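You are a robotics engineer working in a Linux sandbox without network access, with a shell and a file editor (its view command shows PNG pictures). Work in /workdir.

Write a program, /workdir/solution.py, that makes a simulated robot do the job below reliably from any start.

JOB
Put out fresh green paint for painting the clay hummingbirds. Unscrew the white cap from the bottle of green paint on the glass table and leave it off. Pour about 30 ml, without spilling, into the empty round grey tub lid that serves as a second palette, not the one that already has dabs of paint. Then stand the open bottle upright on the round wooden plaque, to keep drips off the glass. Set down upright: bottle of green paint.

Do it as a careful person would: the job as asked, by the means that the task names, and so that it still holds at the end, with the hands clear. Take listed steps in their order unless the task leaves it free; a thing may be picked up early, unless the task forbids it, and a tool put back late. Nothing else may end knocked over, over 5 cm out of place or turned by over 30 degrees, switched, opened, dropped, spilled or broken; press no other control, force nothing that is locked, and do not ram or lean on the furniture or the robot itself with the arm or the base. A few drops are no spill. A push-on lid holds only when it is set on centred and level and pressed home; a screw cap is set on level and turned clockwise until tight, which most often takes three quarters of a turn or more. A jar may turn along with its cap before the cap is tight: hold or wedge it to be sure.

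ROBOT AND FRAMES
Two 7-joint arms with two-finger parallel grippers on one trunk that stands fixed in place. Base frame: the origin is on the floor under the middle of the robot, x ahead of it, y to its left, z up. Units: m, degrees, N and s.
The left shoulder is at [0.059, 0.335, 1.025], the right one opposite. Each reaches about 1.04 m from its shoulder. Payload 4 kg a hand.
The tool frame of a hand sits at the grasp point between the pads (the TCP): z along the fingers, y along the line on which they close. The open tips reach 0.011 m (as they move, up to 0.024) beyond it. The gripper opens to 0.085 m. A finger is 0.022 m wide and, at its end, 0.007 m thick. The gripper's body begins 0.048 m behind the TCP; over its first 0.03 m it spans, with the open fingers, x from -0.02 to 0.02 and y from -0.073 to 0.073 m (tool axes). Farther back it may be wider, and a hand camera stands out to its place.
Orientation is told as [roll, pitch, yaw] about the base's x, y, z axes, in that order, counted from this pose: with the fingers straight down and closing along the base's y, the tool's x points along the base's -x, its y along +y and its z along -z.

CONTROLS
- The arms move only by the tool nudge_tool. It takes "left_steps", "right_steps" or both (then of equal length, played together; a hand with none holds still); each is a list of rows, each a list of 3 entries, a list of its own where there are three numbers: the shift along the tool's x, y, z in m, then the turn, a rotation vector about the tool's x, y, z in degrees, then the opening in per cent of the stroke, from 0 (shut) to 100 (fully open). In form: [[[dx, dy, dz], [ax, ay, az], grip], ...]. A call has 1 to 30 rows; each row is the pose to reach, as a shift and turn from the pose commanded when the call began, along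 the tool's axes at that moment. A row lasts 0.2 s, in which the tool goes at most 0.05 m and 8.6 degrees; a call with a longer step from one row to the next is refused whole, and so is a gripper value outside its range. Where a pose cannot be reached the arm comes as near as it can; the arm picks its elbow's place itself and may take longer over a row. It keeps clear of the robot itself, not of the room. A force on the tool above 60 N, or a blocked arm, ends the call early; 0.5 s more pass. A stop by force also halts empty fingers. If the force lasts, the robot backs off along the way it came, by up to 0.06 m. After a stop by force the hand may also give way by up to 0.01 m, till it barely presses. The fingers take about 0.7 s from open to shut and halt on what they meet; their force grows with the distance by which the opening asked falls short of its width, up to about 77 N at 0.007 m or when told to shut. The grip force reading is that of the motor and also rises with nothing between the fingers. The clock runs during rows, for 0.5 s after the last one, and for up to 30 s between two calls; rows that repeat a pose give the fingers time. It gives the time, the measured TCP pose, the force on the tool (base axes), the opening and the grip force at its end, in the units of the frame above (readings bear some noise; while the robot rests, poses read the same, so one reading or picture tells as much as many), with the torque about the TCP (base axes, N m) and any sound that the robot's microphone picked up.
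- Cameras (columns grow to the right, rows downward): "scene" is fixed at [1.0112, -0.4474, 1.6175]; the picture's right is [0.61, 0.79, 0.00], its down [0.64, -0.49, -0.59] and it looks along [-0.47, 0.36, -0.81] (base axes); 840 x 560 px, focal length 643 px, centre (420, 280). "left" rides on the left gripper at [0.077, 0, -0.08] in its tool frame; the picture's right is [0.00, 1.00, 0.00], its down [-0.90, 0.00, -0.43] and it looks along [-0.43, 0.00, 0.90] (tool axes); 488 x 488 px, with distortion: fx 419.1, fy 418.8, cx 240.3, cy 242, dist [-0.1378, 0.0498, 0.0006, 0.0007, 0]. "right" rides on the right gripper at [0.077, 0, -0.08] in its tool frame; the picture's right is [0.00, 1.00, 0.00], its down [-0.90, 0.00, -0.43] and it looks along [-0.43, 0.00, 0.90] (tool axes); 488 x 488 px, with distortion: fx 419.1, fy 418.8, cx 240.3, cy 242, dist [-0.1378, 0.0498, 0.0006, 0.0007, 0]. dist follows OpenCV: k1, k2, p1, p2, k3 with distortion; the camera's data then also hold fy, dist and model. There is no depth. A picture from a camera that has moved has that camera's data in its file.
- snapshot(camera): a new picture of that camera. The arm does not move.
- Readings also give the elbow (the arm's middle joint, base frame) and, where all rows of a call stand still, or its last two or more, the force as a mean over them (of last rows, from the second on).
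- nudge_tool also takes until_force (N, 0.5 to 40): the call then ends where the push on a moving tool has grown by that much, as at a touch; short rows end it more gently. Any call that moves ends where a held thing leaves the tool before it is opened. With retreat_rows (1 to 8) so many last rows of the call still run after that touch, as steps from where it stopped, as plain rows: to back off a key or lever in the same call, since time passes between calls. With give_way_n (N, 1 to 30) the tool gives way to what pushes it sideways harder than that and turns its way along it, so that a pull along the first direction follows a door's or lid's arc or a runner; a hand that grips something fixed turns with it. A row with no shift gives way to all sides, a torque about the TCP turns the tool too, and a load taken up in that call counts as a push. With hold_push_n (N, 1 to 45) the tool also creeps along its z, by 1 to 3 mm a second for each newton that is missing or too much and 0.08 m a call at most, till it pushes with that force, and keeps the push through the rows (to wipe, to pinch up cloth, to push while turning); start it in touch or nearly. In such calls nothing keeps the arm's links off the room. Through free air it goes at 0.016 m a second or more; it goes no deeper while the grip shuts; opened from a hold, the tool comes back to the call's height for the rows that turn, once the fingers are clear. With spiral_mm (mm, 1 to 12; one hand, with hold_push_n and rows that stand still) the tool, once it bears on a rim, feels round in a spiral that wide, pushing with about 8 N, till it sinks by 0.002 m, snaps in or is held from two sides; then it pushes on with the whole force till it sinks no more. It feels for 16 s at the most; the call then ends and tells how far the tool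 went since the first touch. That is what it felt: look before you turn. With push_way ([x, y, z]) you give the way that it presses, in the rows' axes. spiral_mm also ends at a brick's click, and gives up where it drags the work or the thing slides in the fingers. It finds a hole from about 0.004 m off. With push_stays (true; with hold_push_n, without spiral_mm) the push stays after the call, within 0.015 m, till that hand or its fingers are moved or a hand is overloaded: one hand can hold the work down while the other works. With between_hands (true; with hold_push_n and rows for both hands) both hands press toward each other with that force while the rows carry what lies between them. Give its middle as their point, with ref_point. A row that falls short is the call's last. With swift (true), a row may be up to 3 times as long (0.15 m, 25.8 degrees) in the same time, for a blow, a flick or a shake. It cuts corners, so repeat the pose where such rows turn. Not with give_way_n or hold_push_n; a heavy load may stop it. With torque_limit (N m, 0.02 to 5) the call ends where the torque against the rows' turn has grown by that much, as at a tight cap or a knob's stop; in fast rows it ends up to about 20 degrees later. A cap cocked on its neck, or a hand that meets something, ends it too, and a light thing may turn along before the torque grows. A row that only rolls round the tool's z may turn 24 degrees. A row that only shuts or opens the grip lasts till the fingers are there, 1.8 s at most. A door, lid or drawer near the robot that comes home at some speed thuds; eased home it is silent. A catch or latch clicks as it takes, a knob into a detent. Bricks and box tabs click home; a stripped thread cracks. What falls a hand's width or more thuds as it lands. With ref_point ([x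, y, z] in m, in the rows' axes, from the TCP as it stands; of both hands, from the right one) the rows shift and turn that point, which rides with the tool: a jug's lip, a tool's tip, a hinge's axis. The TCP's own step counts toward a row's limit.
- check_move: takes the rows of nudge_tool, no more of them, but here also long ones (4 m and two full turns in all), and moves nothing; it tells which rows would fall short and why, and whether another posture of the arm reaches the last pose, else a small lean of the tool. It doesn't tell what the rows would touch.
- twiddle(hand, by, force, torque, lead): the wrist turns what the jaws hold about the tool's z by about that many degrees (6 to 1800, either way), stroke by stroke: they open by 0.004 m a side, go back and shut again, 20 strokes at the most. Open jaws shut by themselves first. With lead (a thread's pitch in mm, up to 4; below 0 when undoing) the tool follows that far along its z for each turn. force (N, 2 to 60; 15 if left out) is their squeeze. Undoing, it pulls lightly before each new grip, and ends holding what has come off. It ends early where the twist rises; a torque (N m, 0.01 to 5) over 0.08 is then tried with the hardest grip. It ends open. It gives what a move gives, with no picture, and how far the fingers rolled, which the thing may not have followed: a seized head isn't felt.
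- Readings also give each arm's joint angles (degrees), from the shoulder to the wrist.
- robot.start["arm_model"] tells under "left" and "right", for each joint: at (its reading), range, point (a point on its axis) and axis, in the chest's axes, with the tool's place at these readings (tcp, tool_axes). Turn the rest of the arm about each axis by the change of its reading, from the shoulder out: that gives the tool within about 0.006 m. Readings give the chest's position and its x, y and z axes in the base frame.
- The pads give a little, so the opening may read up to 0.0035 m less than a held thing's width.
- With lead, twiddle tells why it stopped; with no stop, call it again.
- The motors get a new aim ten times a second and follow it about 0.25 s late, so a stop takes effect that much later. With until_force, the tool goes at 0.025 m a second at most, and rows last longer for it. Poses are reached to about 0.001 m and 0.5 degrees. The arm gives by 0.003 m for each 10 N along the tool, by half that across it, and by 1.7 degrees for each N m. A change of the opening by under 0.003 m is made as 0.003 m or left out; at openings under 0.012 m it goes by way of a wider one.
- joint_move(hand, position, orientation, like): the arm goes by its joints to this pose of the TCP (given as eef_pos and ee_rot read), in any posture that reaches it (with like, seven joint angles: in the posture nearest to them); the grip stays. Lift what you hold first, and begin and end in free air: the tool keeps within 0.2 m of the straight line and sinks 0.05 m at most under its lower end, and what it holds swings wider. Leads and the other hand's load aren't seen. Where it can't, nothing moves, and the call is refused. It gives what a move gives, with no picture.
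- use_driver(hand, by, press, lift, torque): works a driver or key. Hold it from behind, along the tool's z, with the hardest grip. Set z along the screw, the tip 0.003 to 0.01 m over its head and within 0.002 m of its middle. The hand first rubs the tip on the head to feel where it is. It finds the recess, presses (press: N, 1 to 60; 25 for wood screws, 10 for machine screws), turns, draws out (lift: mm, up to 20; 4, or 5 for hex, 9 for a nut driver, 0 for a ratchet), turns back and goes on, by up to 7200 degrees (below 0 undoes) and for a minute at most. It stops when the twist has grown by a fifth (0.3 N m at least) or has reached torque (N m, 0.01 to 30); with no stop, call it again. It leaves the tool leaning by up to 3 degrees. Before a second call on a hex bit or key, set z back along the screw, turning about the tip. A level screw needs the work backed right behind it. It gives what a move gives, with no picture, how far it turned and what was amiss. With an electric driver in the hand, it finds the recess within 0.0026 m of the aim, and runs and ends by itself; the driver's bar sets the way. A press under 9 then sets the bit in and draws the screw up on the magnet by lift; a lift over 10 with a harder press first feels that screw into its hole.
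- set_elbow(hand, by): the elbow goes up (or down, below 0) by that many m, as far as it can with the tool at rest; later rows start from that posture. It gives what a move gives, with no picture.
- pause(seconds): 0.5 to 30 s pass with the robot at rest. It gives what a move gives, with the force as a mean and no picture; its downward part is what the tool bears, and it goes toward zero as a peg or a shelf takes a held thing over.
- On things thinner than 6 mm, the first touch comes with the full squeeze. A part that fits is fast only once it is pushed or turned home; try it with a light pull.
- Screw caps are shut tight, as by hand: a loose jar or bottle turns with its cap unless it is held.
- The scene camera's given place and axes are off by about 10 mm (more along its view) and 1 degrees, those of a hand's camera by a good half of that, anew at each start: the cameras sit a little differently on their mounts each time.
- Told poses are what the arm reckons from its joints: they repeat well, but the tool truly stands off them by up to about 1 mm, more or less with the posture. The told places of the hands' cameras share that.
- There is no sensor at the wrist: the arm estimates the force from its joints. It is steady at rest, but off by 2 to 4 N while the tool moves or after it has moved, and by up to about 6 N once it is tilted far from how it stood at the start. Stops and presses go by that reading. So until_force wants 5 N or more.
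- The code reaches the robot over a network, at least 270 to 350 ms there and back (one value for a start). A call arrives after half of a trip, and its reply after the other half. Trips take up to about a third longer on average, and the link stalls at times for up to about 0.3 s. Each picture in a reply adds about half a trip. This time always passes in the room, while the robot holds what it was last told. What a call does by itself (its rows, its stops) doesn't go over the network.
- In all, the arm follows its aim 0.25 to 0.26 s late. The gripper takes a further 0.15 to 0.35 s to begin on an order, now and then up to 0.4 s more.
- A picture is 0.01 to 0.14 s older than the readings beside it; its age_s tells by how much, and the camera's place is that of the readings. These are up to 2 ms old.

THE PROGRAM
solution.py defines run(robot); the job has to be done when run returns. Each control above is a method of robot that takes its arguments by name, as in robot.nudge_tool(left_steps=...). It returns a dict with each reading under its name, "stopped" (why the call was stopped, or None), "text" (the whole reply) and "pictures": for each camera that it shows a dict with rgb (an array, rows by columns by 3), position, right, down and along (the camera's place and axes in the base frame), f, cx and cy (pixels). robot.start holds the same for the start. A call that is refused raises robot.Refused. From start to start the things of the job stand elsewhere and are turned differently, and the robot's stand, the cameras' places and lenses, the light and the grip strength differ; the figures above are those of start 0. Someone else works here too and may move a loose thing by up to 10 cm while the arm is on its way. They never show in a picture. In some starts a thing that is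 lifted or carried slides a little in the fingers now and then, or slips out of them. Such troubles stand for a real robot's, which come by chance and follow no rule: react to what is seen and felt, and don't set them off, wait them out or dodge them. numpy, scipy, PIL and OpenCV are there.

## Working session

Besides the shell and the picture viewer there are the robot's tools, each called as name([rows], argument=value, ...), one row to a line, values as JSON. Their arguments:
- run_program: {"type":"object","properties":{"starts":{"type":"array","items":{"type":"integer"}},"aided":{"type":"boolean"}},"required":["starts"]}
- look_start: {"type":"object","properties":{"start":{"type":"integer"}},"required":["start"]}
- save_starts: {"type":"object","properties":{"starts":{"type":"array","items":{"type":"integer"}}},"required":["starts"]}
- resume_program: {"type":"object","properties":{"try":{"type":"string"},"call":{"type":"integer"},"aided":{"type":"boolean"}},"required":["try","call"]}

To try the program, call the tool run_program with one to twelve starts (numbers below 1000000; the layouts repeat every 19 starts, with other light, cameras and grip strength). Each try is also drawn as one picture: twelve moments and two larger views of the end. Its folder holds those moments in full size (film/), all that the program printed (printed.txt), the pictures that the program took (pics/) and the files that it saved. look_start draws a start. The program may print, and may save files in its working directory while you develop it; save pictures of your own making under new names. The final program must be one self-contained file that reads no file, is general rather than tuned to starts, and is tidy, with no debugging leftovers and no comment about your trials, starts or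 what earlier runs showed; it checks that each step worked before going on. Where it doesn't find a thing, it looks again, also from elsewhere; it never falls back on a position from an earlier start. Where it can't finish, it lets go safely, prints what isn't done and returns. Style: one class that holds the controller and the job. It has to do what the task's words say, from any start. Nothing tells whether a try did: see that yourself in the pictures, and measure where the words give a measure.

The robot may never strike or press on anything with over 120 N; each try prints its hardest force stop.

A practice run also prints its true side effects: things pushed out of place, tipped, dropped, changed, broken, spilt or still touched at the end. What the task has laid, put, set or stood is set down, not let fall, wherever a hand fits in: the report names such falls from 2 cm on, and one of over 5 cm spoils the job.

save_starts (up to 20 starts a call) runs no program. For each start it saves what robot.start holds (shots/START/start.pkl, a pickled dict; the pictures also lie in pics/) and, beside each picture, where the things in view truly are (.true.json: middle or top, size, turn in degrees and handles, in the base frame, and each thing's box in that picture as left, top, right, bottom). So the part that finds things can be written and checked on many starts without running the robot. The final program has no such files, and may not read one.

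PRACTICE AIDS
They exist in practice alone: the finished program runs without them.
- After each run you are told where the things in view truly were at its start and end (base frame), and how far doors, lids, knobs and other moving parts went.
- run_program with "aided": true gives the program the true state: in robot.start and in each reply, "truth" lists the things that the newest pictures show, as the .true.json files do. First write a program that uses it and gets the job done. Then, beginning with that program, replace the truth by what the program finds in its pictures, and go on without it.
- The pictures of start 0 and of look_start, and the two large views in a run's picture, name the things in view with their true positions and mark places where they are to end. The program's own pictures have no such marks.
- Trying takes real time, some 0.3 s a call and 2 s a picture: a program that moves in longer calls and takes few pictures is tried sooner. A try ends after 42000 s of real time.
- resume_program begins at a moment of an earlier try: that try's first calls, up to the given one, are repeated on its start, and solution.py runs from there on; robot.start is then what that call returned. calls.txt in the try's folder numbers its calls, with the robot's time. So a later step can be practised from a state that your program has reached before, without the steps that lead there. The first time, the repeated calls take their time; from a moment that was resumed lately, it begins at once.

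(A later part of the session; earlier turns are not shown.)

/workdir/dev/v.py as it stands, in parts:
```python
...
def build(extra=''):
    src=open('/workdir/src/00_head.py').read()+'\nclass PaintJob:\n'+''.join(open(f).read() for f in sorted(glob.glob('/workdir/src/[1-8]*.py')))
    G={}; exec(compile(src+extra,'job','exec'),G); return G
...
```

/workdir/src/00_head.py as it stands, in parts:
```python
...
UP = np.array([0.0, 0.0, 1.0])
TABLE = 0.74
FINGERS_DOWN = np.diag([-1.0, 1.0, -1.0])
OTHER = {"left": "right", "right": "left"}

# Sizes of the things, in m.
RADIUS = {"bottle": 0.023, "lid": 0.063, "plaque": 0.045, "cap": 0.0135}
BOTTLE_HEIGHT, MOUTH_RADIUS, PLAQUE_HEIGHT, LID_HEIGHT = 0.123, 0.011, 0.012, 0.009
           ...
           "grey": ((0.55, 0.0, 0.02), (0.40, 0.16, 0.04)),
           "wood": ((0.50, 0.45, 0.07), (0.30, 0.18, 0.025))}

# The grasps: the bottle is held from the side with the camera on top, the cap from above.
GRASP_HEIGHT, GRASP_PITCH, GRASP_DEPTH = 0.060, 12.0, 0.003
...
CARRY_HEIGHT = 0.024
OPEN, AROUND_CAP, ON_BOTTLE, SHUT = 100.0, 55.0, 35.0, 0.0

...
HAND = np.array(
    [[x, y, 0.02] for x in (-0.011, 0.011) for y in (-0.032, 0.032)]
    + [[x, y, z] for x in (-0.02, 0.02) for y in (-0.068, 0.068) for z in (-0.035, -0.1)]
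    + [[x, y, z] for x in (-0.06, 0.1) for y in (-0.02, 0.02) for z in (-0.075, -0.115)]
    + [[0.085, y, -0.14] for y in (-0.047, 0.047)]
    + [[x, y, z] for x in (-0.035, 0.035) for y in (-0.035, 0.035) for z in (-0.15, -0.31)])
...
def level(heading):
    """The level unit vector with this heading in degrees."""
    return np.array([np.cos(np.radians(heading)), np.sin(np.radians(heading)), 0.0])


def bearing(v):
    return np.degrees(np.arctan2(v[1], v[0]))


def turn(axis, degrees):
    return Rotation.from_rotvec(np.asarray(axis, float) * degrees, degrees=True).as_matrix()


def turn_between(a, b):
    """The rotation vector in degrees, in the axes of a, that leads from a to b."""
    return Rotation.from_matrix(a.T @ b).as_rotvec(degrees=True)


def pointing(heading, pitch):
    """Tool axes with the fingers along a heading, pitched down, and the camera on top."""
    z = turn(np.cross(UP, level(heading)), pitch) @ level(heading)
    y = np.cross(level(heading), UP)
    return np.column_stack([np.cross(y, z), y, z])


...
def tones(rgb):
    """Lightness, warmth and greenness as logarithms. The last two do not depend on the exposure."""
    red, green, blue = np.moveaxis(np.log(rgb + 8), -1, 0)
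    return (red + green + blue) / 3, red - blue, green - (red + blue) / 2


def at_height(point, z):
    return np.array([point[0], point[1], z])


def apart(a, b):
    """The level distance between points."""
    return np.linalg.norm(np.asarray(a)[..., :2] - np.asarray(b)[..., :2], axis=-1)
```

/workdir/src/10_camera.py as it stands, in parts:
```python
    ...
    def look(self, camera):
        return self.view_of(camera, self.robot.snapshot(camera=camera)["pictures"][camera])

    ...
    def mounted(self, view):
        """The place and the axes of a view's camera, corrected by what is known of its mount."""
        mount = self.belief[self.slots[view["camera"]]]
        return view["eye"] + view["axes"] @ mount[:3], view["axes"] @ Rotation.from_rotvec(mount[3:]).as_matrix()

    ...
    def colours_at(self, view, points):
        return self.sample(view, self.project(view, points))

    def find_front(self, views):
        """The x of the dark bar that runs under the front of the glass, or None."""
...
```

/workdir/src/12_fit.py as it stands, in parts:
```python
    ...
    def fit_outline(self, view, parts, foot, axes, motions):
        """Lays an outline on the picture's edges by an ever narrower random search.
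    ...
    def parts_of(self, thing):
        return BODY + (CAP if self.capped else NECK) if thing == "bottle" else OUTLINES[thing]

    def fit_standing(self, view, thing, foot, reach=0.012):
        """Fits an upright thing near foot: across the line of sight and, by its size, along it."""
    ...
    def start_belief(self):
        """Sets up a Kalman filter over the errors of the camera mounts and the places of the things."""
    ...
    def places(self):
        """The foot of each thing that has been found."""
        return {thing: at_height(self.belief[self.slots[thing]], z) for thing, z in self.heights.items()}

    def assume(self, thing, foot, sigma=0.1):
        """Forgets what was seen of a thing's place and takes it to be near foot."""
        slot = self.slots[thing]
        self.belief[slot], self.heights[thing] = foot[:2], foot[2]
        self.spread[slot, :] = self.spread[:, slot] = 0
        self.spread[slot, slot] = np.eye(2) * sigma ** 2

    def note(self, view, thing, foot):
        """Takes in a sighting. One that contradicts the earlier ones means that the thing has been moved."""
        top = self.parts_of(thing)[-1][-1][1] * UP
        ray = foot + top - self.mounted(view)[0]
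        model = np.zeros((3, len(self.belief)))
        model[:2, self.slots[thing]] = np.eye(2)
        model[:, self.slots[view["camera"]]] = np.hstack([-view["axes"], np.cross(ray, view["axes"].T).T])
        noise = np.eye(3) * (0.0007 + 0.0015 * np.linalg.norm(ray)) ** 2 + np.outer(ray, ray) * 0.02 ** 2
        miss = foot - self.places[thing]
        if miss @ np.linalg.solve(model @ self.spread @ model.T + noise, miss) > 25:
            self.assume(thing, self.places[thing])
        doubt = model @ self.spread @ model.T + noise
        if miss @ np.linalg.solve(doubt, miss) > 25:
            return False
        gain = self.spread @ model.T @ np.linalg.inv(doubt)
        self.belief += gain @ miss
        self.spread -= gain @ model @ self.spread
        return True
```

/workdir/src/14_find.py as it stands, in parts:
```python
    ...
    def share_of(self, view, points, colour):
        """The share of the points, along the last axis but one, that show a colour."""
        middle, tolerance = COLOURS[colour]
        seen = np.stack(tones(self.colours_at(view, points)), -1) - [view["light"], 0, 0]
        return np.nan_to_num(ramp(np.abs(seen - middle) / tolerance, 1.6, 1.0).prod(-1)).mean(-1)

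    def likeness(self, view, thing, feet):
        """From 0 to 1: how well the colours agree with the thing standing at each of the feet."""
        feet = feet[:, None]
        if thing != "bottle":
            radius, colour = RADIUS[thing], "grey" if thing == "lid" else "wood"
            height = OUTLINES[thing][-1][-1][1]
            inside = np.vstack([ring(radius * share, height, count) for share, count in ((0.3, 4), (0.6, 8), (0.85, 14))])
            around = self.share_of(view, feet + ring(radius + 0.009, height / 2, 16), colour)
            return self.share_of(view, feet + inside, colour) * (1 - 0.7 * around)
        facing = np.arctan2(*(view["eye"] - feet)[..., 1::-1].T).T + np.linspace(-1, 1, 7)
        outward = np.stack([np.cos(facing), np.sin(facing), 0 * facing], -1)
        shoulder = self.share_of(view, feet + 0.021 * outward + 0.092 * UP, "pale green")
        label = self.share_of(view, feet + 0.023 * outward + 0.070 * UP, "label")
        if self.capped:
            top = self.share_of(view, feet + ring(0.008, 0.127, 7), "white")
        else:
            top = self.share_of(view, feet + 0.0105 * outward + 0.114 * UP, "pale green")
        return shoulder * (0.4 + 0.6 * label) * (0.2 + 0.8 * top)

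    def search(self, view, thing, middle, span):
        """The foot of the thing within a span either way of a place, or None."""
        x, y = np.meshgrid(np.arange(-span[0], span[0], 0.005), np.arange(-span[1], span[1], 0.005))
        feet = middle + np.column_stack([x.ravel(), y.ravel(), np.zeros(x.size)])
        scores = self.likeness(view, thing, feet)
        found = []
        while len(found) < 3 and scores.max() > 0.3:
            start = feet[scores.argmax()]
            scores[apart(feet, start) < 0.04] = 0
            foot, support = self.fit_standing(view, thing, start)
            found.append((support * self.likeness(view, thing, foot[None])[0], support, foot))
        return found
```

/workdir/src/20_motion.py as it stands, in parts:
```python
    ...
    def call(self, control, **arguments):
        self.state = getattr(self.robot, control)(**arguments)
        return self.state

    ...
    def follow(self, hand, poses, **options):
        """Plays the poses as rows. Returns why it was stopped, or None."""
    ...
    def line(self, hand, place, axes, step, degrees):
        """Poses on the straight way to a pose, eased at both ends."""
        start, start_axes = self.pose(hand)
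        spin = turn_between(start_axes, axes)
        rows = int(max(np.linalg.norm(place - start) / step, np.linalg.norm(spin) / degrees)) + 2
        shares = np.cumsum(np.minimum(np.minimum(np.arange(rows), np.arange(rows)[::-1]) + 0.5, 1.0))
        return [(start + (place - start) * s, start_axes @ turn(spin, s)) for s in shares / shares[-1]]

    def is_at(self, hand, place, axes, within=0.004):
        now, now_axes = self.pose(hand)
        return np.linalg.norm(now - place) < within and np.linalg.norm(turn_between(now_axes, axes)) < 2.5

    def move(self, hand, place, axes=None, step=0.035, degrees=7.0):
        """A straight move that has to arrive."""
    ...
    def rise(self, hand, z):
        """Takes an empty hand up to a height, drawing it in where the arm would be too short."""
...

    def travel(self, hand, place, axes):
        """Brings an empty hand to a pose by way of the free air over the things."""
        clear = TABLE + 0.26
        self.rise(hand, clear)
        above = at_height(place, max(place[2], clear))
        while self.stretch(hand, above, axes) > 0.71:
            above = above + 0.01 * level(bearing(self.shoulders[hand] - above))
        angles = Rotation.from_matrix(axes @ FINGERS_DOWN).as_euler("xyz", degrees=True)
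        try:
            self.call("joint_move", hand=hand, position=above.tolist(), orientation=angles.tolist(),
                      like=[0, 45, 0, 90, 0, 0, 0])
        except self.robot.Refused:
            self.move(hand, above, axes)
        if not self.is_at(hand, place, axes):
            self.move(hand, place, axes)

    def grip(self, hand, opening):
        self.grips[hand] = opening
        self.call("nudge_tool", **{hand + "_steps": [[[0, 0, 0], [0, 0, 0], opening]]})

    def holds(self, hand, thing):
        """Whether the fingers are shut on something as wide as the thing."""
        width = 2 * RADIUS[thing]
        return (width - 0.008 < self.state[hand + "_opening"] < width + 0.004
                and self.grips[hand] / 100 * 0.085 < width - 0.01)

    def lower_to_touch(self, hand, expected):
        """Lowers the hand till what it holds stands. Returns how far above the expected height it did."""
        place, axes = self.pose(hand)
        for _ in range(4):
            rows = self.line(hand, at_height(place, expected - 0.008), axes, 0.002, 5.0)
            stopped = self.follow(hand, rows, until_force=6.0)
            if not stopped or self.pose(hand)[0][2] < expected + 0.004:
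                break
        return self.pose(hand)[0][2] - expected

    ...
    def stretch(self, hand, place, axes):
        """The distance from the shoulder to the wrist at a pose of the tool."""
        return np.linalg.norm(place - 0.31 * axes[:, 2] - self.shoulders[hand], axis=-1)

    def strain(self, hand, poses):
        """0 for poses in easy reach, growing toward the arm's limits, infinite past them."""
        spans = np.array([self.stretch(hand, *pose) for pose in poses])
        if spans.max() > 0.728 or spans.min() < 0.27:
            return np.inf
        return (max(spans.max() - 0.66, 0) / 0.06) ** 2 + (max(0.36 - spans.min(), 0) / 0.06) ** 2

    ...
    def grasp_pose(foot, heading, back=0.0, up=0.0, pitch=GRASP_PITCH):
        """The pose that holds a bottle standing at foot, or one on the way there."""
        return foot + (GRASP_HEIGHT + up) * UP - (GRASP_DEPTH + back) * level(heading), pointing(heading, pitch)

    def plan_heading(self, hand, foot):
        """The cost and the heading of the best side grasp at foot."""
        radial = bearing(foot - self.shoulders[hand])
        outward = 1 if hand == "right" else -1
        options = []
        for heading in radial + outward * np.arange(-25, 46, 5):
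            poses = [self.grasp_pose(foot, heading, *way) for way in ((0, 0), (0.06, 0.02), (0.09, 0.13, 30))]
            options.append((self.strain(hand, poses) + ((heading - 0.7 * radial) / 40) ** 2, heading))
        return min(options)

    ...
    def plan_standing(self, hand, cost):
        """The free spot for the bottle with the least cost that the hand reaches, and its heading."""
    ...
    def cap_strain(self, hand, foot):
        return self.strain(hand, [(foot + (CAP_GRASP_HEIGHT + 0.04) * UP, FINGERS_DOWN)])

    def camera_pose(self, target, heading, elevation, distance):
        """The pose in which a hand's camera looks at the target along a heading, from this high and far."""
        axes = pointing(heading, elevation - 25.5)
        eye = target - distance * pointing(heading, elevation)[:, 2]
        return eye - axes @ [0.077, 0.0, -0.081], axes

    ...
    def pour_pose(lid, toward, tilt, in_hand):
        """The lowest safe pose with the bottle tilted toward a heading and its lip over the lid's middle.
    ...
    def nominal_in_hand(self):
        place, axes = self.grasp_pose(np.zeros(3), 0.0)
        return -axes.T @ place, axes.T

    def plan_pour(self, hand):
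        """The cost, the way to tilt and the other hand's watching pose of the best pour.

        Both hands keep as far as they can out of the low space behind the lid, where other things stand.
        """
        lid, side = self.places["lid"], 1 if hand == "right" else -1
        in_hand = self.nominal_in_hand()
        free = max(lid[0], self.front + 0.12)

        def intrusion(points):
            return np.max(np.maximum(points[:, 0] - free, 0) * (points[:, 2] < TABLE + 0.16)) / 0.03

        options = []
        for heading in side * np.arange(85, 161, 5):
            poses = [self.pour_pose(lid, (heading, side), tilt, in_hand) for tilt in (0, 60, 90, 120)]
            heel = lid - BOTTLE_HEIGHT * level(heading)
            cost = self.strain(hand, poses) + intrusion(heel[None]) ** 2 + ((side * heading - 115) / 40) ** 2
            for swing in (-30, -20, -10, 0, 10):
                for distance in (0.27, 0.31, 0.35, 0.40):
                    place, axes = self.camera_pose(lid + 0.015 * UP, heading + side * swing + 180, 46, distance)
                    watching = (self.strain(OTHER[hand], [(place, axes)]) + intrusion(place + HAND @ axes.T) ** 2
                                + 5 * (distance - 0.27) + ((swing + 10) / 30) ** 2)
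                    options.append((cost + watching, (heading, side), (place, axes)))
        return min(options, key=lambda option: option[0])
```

View /workdir/dev/a.jpg

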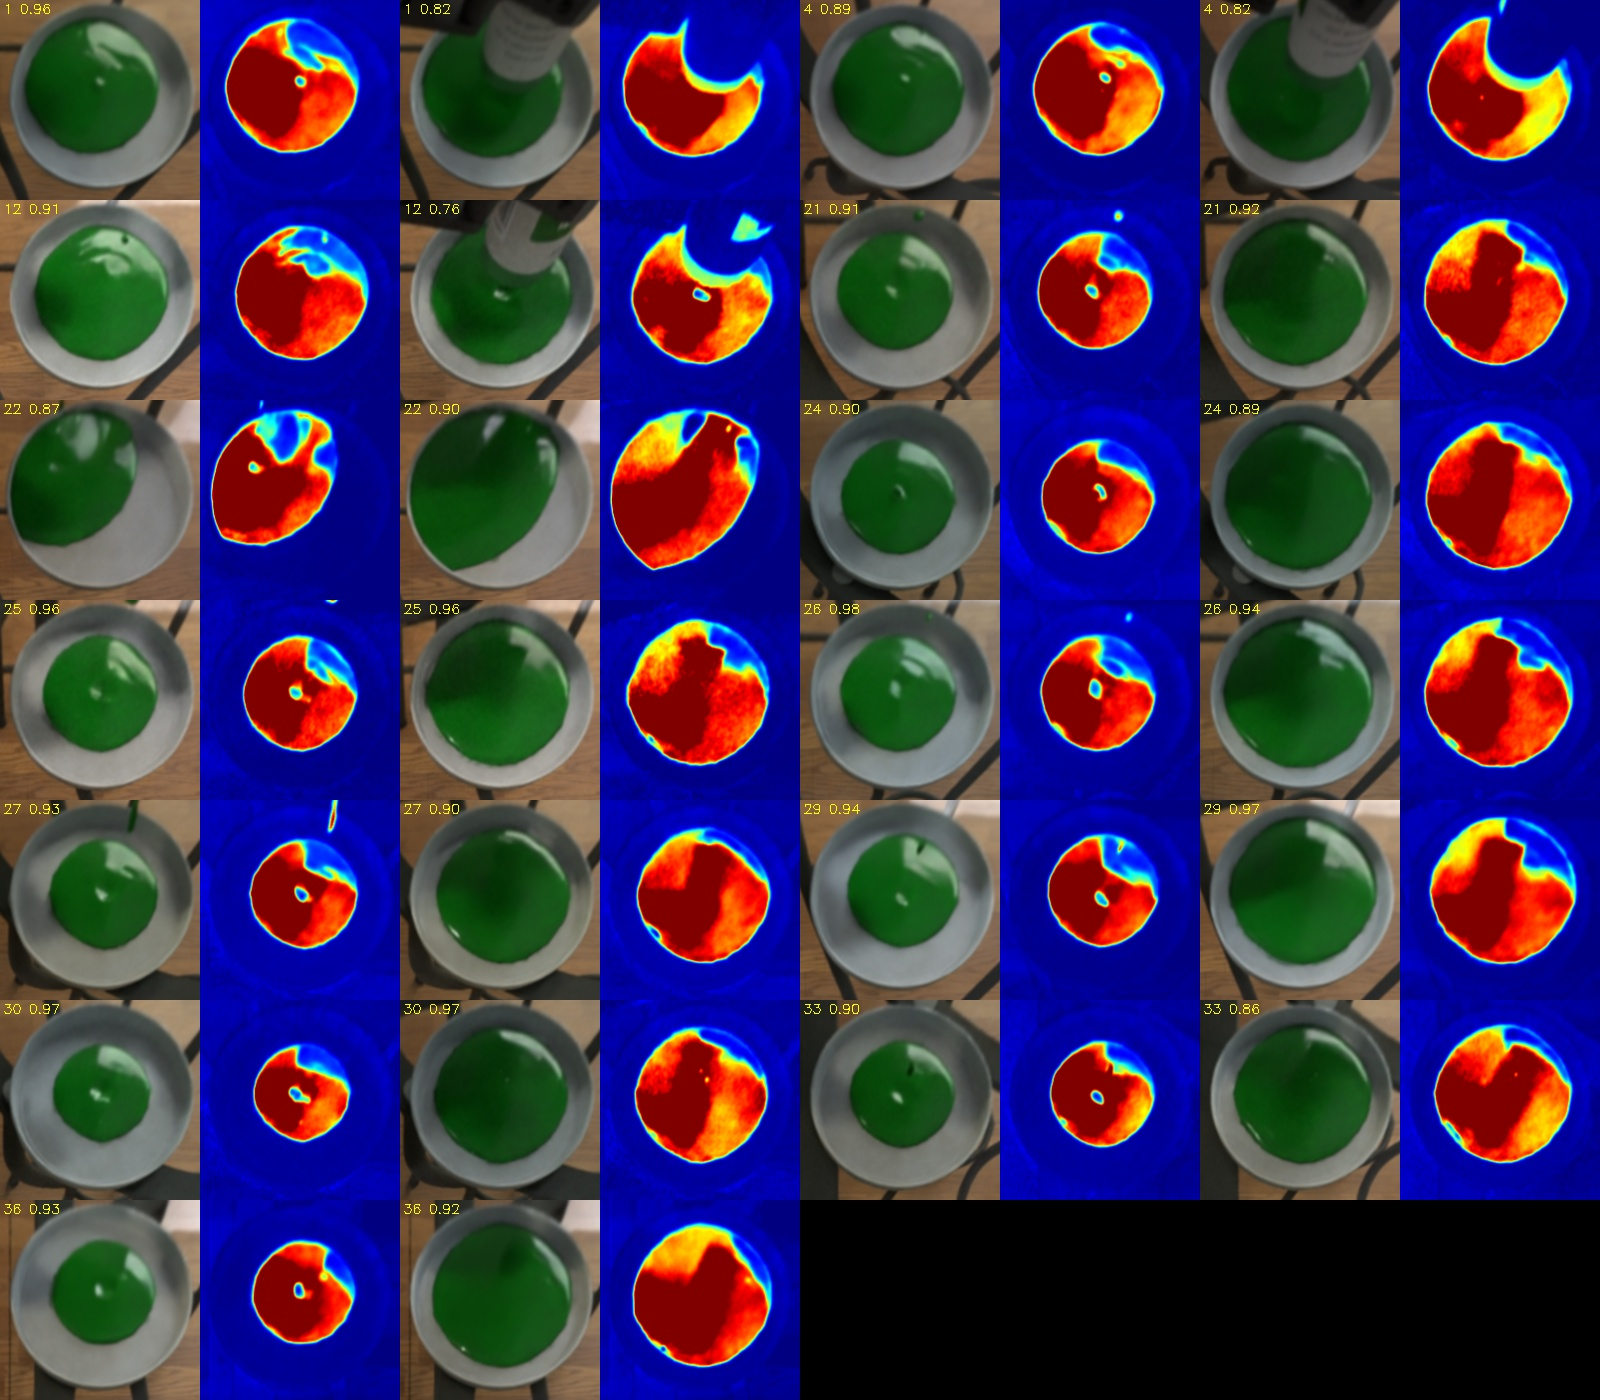

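```bash
cd /workdir; python - <<'E'
s=open('src/00_head.py').read()
s=s.replace('''           "wood": ((0.50, 0.45, 0.07), (0.30, 0.18, 0.025))}
''','''           "paint": ((-0.4, 0.0, 0.9), (1.1, 0.60, 0.55)),
           "wood": ((0.50, 0.45, 0.07), (0.30, 0.18, 0.025))}
# The score from which a thing counts as seen at a new place. Half of it does where it is known to be.
SURE = {"bottle": 0.25, "lid": 0.6, "plaque": 0.42}

# The paint is thick and lies in a round puddle: its area in cm2 is PUDDLE * ml ** 0.8.
DOSE, PUDDLE = 30.0, 4.6
''')
s=s.replace('''OPEN, AROUND_CAP, ON_BOTTLE, SHUT = 100.0, 55.0, 35.0, 0.0''','''APPROACH = [(0.10, 0.14, 30), (0.09, 0.08, 22), (0.07, 0.04, 15), (0.04, 0.012, 12), (0.0, 0.0, 12)]
OPEN, AROUND_CAP, ON_BOTTLE, ON_CAP = 100.0, 55.0, 35.0, 20.0
SAFE_TILT, FULL_TILT = 45.0, 140.0''')
s=s.replace('''OTHER = {"left": "right", "right": "left"}''','''OTHER = {"left": "right", "right": "left"}
INWARD = {"left": -1, "right": 1}''')
s=s.replace('''def at_height(''','''def from_segment(points, a, b):
    """The level distance of points from the segment between a and b."""
    share = np.clip((points - a)[:, :2] @ (b - a)[:2] / (apart(a, b) ** 2 + 1e-9), 0, 1)
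    return apart(points, a + share[:, None] * (b - a))


def at_height(''')
open('src/00_head.py','w').write(s)

s=open('src/12_fit.py').read()
a=s.index('    def note(')
s=s[:a]+'''    def note(self, view, thing, foot):
        """Takes in a sighting, unless its height is amiss. One that contradicts the earlier ones replaces them."""
        ray = foot + self.parts_of(thing)[-1][-1][1] * UP - self.mounted(view)[0]
        model = np.zeros((3, len(self.belief)))
        model[:2, self.slots[thing]] = np.eye(2)
        model[:, self.slots[view["camera"]]] = np.hstack([-view["axes"], np.cross(ray, view["axes"].T).T])
        noise = np.eye(3) * (0.0007 + 0.002 * np.linalg.norm(ray)) ** 2 + np.outer(ray, ray) * 0.02 ** 2
        doubt = model @ self.spread @ model.T + noise
        on_plaque = thing == "bottle" and "plaque" in self.places and apart(foot, self.places["plaque"]) < 0.035
        height = TABLE + on_plaque * PLAQUE_HEIGHT
        if (foot[2] - height) ** 2 > 16 * doubt[2, 2]:
            return False
        miss = foot - at_height(self.belief[self.slots[thing]], height)
        if self.heights.get(thing) != height or miss @ np.linalg.solve(doubt, miss) > 20:
            self.assume(thing, at_height(foot, height))
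        gain = self.spread @ model.T @ np.linalg.inv(model @ self.spread @ model.T + noise)
        self.belief += gain @ (foot - self.places[thing])
        self.spread -= gain @ model @ self.spread
        return True
'''
open('src/12_fit.py','w').write(s)

s=open('src/14_find.py').read()
s=s.replace('''            return self.share_of(view, feet + inside, colour) * (1 - 0.7 * around)
''','''            share = self.share_of(view, feet + inside, colour)
            if thing == "lid" and self.pouring:
                share = share + self.share_of(view, feet + inside, "paint")
            return share * (1 - 0.7 * around)
''')
a=s.index('    def search(')
s=s[:a]+'''    def search(self, view, thing):
        """The foot of a thing as a picture shows it, or None."""
        known = self.places.get(thing)
        middle, span = ([0.78, 0, TABLE], (0.27, 0.58)) if known is None else (known, (0.25, 0.25))
        x, y = np.meshgrid(np.arange(-span[0], span[0], 0.005), np.arange(-span[1], span[1], 0.005))
        feet = middle + np.column_stack([x.ravel(), y.ravel(), np.zeros(x.size)])
        scores = self.likeness(view, thing, feet)
        starts = [] if known is None else [known]
        while len(starts) < 4 and scores.max() > 0.3:
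            distances = apart(feet, feet[scores.argmax()])
            starts.append(np.average(feet, axis=0, weights=scores ** 6 * (distances < 0.02)))
            scores[distances < 0.04] = 0
        found = [(0.0, None)]
        for start in starts:
            foot, support = self.fit_standing(view, thing, start)
            score = support * self.likeness(view, thing, foot[None])[0]
            if score > SURE[thing] * (0.5 if known is not None and apart(foot, known) < 0.015 else 1.0):
                found.append((score, foot))
        return max(found, key=lambda option: option[0])[1]

    def sight(self, view, thing):
        """Looks for a thing in a picture and notes its place. Returns whether it is there."""
        foot = self.search(view, thing)
        return foot is not None and self.note(view, thing, foot)

    def overlook(self, hand, target):
        """A picture of a place on the table from well above it."""
        heading = 0.7 * bearing(target - self.shoulders[hand])
        poses = [self.camera_pose(target, heading, *how) for how in ((62, 0.48), (52, 0.52), (42, 0.62), (35, 0.75))]
        self.travel(hand, *min(poses, key=lambda pose: self.strain(hand, [pose])))
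        return self.look(hand)

    def find(self, thing):
        """Looks for a thing where it was last seen, then with the scene camera, then all over the table."""
        free = [hand for hand in OTHER if hand != self.holder]

        def seen_at(target):
            hand = min(free, key=lambda hand: apart(target, self.shoulders[hand]))
            return self.sight(self.overlook(hand, target), thing)

        if thing in self.places and seen_at(self.places[thing]):
            return
        self.heights.pop(thing, None)
        for x, y in ((0.75, 0.0), (0.75, -0.3), (0.75, 0.3), (0.9, 0.15), (0.9, -0.15)):
            if self.sight(self.look("scene"), thing) and seen_at(self.places[thing]):
                return
            self.heights.pop(thing, None)
            if seen_at(np.array([x, y, TABLE])):
                return
        raise RuntimeError(f"the {thing} is not found")

    def puddle_area(self, view):
        """The area of the paint in the lid in cm2. Its hull takes in what reflections wash out."""
        steps = np.arange(-0.06, 0.0601, 0.0005)
        x, y = np.meshgrid(steps, steps)
        colours = self.colours_at(view, self.places["lid"] + np.stack([x, y, np.full_like(x, 0.003)], -1))
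        green = np.nan_to_num(tones(colours)[2]) * (np.hypot(x, y) < 0.06)
        brush = cv2.getStructuringElement(cv2.MORPH_ELLIPSE, (15, 15))
        paint = cv2.morphologyEx((green > 0.16).astype(np.uint8), cv2.MORPH_OPEN, brush)
        patches = cv2.findContours(paint, cv2.RETR_EXTERNAL, cv2.CHAIN_APPROX_NONE)[0]
        if not patches or green[paint > 0].max() < 0.45:
            return 0.0
        return cv2.contourArea(cv2.convexHull(max(patches, key=cv2.contourArea))) * 0.05 ** 2
'''
open('src/14_find.py','w').write(s)

s=open('src/20_motion.py').read()
a=s.index('    def travel('); b=s.index('    def grip(')
s=s[:a]+'''    def travel(self, hand, place, axes):
        """Brings an empty hand to a pose by way of the free air over the things."""
        other = OTHER[hand]
        if other != self.holder and np.linalg.norm(self.pose(other)[0] - place) < 0.3:
            self.swing(other, *self.camera_pose(np.array([0.7, -0.45 * INWARD[other], TABLE]), 0, 64, 0.56))
        self.swing(hand, place, axes)

    def swing(self, hand, place, axes):
        clear = TABLE + 0.26
        self.rise(hand, clear)
        above = at_height(place, max(place[2], clear))
        while self.stretch(hand, above, axes) > 0.71:
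            above = above + 0.01 * level(bearing(self.shoulders[hand] - above))
        angles = Rotation.from_matrix(axes @ FINGERS_DOWN).as_euler("xyz", degrees=True)
        try:
            self.call("joint_move", hand=hand, position=above.tolist(), orientation=angles.tolist(),
                      like=[0, 45, 0, 90, 0, 0, 0])
        except self.robot.Refused:
            self.move(hand, above, axes)
        if not self.is_at(hand, place, axes):
            self.move(hand, place, axes)

'''+s[b:]
a=s.index('        width = 2 * RADIUS[thing]'); b=s.index('    def lower_to_touch')
s=s[:a]+'''        opening = self.state[hand + "_opening"]
        return -0.008 < opening - 2 * RADIUS[thing] < 0.004 and opening > self.grips[hand] / 100 * 0.085 + 0.003

'''+s[b:]
s=s.replace('''        outward = 1 if hand == "right" else -1
        options = []
        for heading in radial + outward * np.arange(-25, 46, 5):
            poses = [self.grasp_pose(foot, heading, *way) for way in ((0, 0), (0.06, 0.02), (0.09, 0.13, 30))]
''','''        options = []
        for heading in radial + INWARD[hand] * np.arange(-25, 46, 5):
            poses = [self.grasp_pose(foot, heading, *way) for way in APPROACH]
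''')
a=s.index('    def plan_pour(')
s=s[:a]+'''    def intrusion(self, points, target):
        """The cost of reaching into the low space behind a target, where other things stand."""
        depths = np.maximum(points[:, 0] - max(target[0], self.front + 0.12), 0)
        return (np.max(depths * (points[:, 2] < TABLE + 0.16)) / 0.03) ** 2

    def plan_watch(self, hand, target, heading, elevation, nearest):
        """The cost and the pose of the best close look at a target, roughly along a heading."""
        options = []
        for aside in (-20, -10, 0, 10, 20):
            for farther in (0.0, 0.04, 0.08, 0.13):
                place, axes = self.camera_pose(target + 0.015 * UP, heading + aside, elevation, nearest + farther)
                cost = self.strain(hand, [(place, axes)]) + self.intrusion(place + HAND @ axes.T, target)
                options.append((cost + 5 * farther + (aside / 30) ** 2, (place, axes)))
        return min(options, key=lambda option: option[0])

    def plan_pour(self, hand):
        """The cost, the way to tilt and the other hand's watching pose of the best pour."""
        lid, side = self.places["lid"], INWARD[hand]
        options = []
        for heading in side * np.arange(85, 161, 5):
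            poses = [self.pour_pose(lid, (heading, side), tilt, self.nominal_in_hand()) for tilt in (0, 60, 90, 120)]
            heel = lid - BOTTLE_HEIGHT * level(heading)
            cost = self.strain(hand, poses) + self.intrusion(heel[None], lid) + ((side * heading - 115) / 40) ** 2
            watching, pose = self.plan_watch(OTHER[hand], lid, heading + 180 - 10 * side, 46, 0.27)
            options.append((cost + watching, (heading, side), pose))
        return min(options, key=lambda option: option[0])
'''
open('src/20_motion.py','w').write(s)
E
cat > src/05_init.py <<'E'
    """Sees, plans and moves. One hand holds the bottle, the other unscrews the cap and watches."""

    def __init__(self, robot):
        self.robot, self.state = robot, robot.start
        self.grips = dict.fromkeys(OTHER, OPEN)
        self.shoulders = {hand: np.add(robot.start["arm_model"][hand]["point"][1], robot.start["chest position"])
                          for hand in OTHER}
        self.holder, self.in_hand, self.lifted, self.tilt = None, None, False, 0.0
        self.capped, self.pouring, self.poured, self.stood = True, False, False, False
        self.front, self.millilitres = None, 0.0
        self.start_belief()
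E
cat > src/30_bottle.py <<'E'

    # ------------------------------------------------------ handling the bottle

    def best_hand(self, cost):
        """The hand with the lower cost. Changing hands counts against it."""
        hand = min(OTHER, key=lambda hand: cost(hand) + (8 if hand != (self.holder or "right") else 0))
        if not np.isfinite(cost(hand)):
            raise RuntimeError("neither hand reaches far enough")
        return hand

    def approach(self, hand):
        """Closes in on the bottle, looking at each step. Backs out and returns False if it isn't where it was."""
        foot = self.places["bottle"]
        heading = self.plan_heading(hand, foot)[1]
        self.travel(hand, *self.grasp_pose(foot, heading, *APPROACH[0]))
        way_back = []
        for way in APPROACH[1:] + [None]:
            seen = self.sight(self.look(hand), "bottle")
            if not seen or apart(foot, self.places["bottle"]) > (0.007 if way is None else 0.015):
                for pose in reversed(way_back):
                    self.move(hand, *pose)
                if not seen:
                    self.find("bottle")
                return False
            if way is not None:
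                foot = self.places["bottle"]
                way_back.append(self.pose(hand))
                self.move(hand, *self.grasp_pose(foot, heading, *way), step=0.025)
        return True

    def take_bottle(self, wanted=None):
        """Gets the bottle into a hand, if need be into the wanted one by way of the table."""
        for _ in range(8):
            if self.holder and wanted in (None, self.holder):
                return
            if self.holder:
                self.put_bottle_down(lambda spot: self.plan_heading(wanted, spot)[0])
            foot = self.places["bottle"]
            in_reach = wanted and np.isfinite(self.plan_heading(wanted, foot)[0])
            hand = wanted if in_reach else self.best_hand(lambda hand: self.plan_heading(hand, foot)[0])
            if self.approach(hand):
                self.close_on_bottle(hand)
        raise RuntimeError("the bottle could not be taken")

    def close_on_bottle(self, hand):
        self.holder, self.in_hand = hand, self.nominal_in_hand()
        self.grip(hand, ON_BOTTLE)
        place, axes = self.pose(hand)
        foot = self.places["bottle"]
        centred = foot - axes[:, 1] * (axes[:, 1] @ (foot - place))
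        self.assume("bottle", at_height(centred, foot[2]), 0.002)
        self.sight(self.look(hand), "bottle")
        self.check_hold()

    def bottle_pose(self):
        """The foot and the axes of the bottle in the hand."""
        place, axes = self.pose(self.holder)
        return place + axes @ self.in_hand[0], axes @ self.in_hand[1]

    def holding_pose(self, foot, heading):
        """The pose of the hand in which the bottle is upright at foot."""
        axes = turn(UP, heading) @ self.in_hand[1].T
        return foot - axes @ self.in_hand[0], axes

    def check_hold(self):
        """Makes sure that the bottle is in the fingers, and measures how it lies there."""
        if not self.holds(self.holder, "bottle"):
            raise RuntimeError("the bottle is not in the fingers")
        view = self.look(self.holder)
        place, axes = self.pose(self.holder)
        foot, bottle_axes = self.bottle_pose()
        ahead, across, along = bottle_axes.T
        motions = [[*0.008 * ahead, 0, 0, 0], [*0.003 * across, 0, 0, 0], [*0.008 * along, 0, 0, 0],
                   [*-0.09 * np.radians(8) * ahead, *8 * across]]
        fits = []
        for sunk, lean in ((0, 0), (0.012, 0), (0, 15), (0, -15), (0.024, 0)):
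            leaning = turn(across, lean) @ bottle_axes
            start = foot + GRASP_HEIGHT * (along - leaning[:, 2]) - sunk * along
            fits.append(self.fit_outline(view, self.parts_of("bottle"), start, leaning, motions))
            if fits[-1][2] > 0.55:
                break
        foot, bottle_axes, support = max(fits, key=lambda fit: fit[2])
        if support < 0.3:
            raise RuntimeError("the bottle is not seen in the fingers")
        self.in_hand = axes.T @ (foot - place), axes.T @ bottle_axes

    def check_firm_hold(self):
        self.check_hold()
        foot, axes = self.in_hand
        proper_foot, proper_axes = self.nominal_in_hand()
        slid = np.linalg.norm(foot - proper_foot + GRASP_HEIGHT * (axes - proper_axes)[:, 2])
        if slid > 0.014 or np.linalg.norm(turn_between(axes, proper_axes)) > 12:
            raise RuntimeError("the bottle has slid in the fingers")

    def carry(self, goal, heading, check):
        """Carries the bottle upright and low to over a place, along the free front of the table."""
        foot, axes = self.bottle_pose()
        start, first = at_height(foot, TABLE + CARRY_HEIGHT), bearing(axes[:, 0])
        goal = at_height(goal, start[2])
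        if abs(foot[2] - start[2]) > 0.004:
            self.lifted = True
            self.move(self.holder, *self.holding_pose(start, first), step=0.01)
            check()
        corners = [start, goal]
        if apart(start, goal) > 0.12:
            corners[1:1] = [np.minimum(corner, [self.front + 0.16, np.inf, np.inf]) for corner in (start, goal)]
        done, length = 0.0, np.linalg.norm(np.diff(corners, axis=0), axis=1).sum()
        for a, b in zip(corners, corners[1:]):
            legs = int(np.ceil(apart(a, b) / 0.12))
            for leg in range(1, legs + 1):
                done += apart(a, b) / legs
                pose = self.holding_pose(a + (b - a) * leg / legs, first + (heading - first) * done / length)
                self.move(self.holder, *pose, step=0.02, degrees=3.0)
                check()

    def set_down(self, goal):
        """Lowers the upright bottle till it stands at goal."""
        heading = bearing(self.bottle_pose()[1][:, 0])
        self.move(self.holder, *self.holding_pose(goal + 0.010 * UP, heading), step=0.008, degrees=3.0)
        above = self.lower_to_touch(self.holder, self.holding_pose(goal, heading)[0][2])
        self.check_hold()
        foot = self.bottle_pose()[0]
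        if above < -0.007 or abs(foot[2] - goal[2]) > 0.006:
            raise RuntimeError("the bottle does not stand at the height it should")
        self.lifted = False
        self.assume("bottle", at_height(foot, goal[2]), 0.004)

    def put_bottle_down(self, cost):
        """Stands the bottle on a free spot near by, and lets go of it."""
        foot = self.bottle_pose()[0]
        spot, heading = self.plan_standing(self.holder, lambda spot: cost(spot) + apart(spot, foot) / 0.1)
        self.carry(spot, heading, self.check_hold)
        self.set_down(spot)
        self.release()

    def release(self):
        """Opens the hand that holds the bottle and backs it out."""
        hand, foot = self.holder, self.bottle_pose()[0]
        if self.lifted:
            self.assume("bottle", at_height(foot, TABLE))
        self.holder, self.lifted = None, False
        self.grip(hand, OPEN)
        place, axes = self.pose(hand)
        heading = bearing(axes[:, 2])
        for back, up, pitch in APPROACH[-3::-2]:
            self.follow(hand, self.line(hand, place - back * level(heading) + up * UP, pointing(heading, pitch), 0.02, 5))
E
cat > src/40_job.py <<'E'

    # ------------------------------------------------------------------ the job

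    def survey(self):
        """Finds the front of the table and the three things."""
        views = []
        for hand in OTHER:
            self.swing(hand, *self.camera_pose(np.array([0.74, -0.22 * INWARD[hand], TABLE]), 0, 64, 0.56))
            views.append(self.look(hand))
        for thing in ("lid", "plaque", "bottle"):
            if not any([self.sight(view, thing) for view in views]):
                self.find(thing)
        self.front = self.find_front(views) or min(place[0] for place in self.places.values()) + 0.01

    def uncap(self):
        """One hand holds the bottle on the table while the other unscrews the cap and sets it aside."""
        self.take_bottle()
        helper, start = OTHER[self.holder], self.places["bottle"]
        if self.cap_strain(helper, start) > 0.5:
            spot, heading = self.plan_standing(
                self.holder, lambda spot: self.cap_strain(helper, spot) + apart(spot, start) / 0.2)
            self.carry(spot, heading, self.check_firm_hold)
            self.set_down(spot)
        self.reach_for_cap(helper)
        for _ in range(3):
            self.call("twiddle", hand=helper, by=-720, force=30, lead=-3)
            if self.state[helper + "_opening"] < 2 * RADIUS["cap"] + 0.003:
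                break
        self.grip(helper, ON_CAP)
        if self.holds(helper, "cap") and "off" not in (self.state["stopped"] or "off"):
            raise RuntimeError("the cap does not come off")
E
grep -n "tw " runs/010_start2[146]/log.txt | cut -c1-330; grep -h -i "twiddle" runs/010_start21/calls.txt | cut -c1-400
```

```text
runs/010_start21/log.txt:22:tw -311.0 4 t 108.2 [0.6752, 0.1106, 0.882] [0.5, -0.4, -23.9] F [1.0, -1.7, -0.1] op 0.0264 81.8 q [32.4, 57.5, 35.9, 49.4, -29.8, 79.8, -161.6] it has come off its thread and is still held
runs/010_start24/log.txt:22:tw -311.0 4 t 108.1 [0.6339, 0.0411, 0.8815] [0.5, 0.2, -30.8] F [0.3, -0.3, 0.9] op 0.0267 69.8 q [41.0, 56.8, 38.5, 52.3, -31.4, 79.4, -160.3] it has come off its thread and is still held
runs/010_start26/log.txt:22:tw -311.0 4 t 104.7 [0.6663, 0.0988, 0.8821] [0.3, 0.2, -23.9] F [0.3, -0.8, 0.2] op 0.0267 79.7 q [33.7, 57.3, 36.1, 49.8, -29.9, 80.2, -162.6] it has come off its thread and is still held
32 108.2 s twiddle
```

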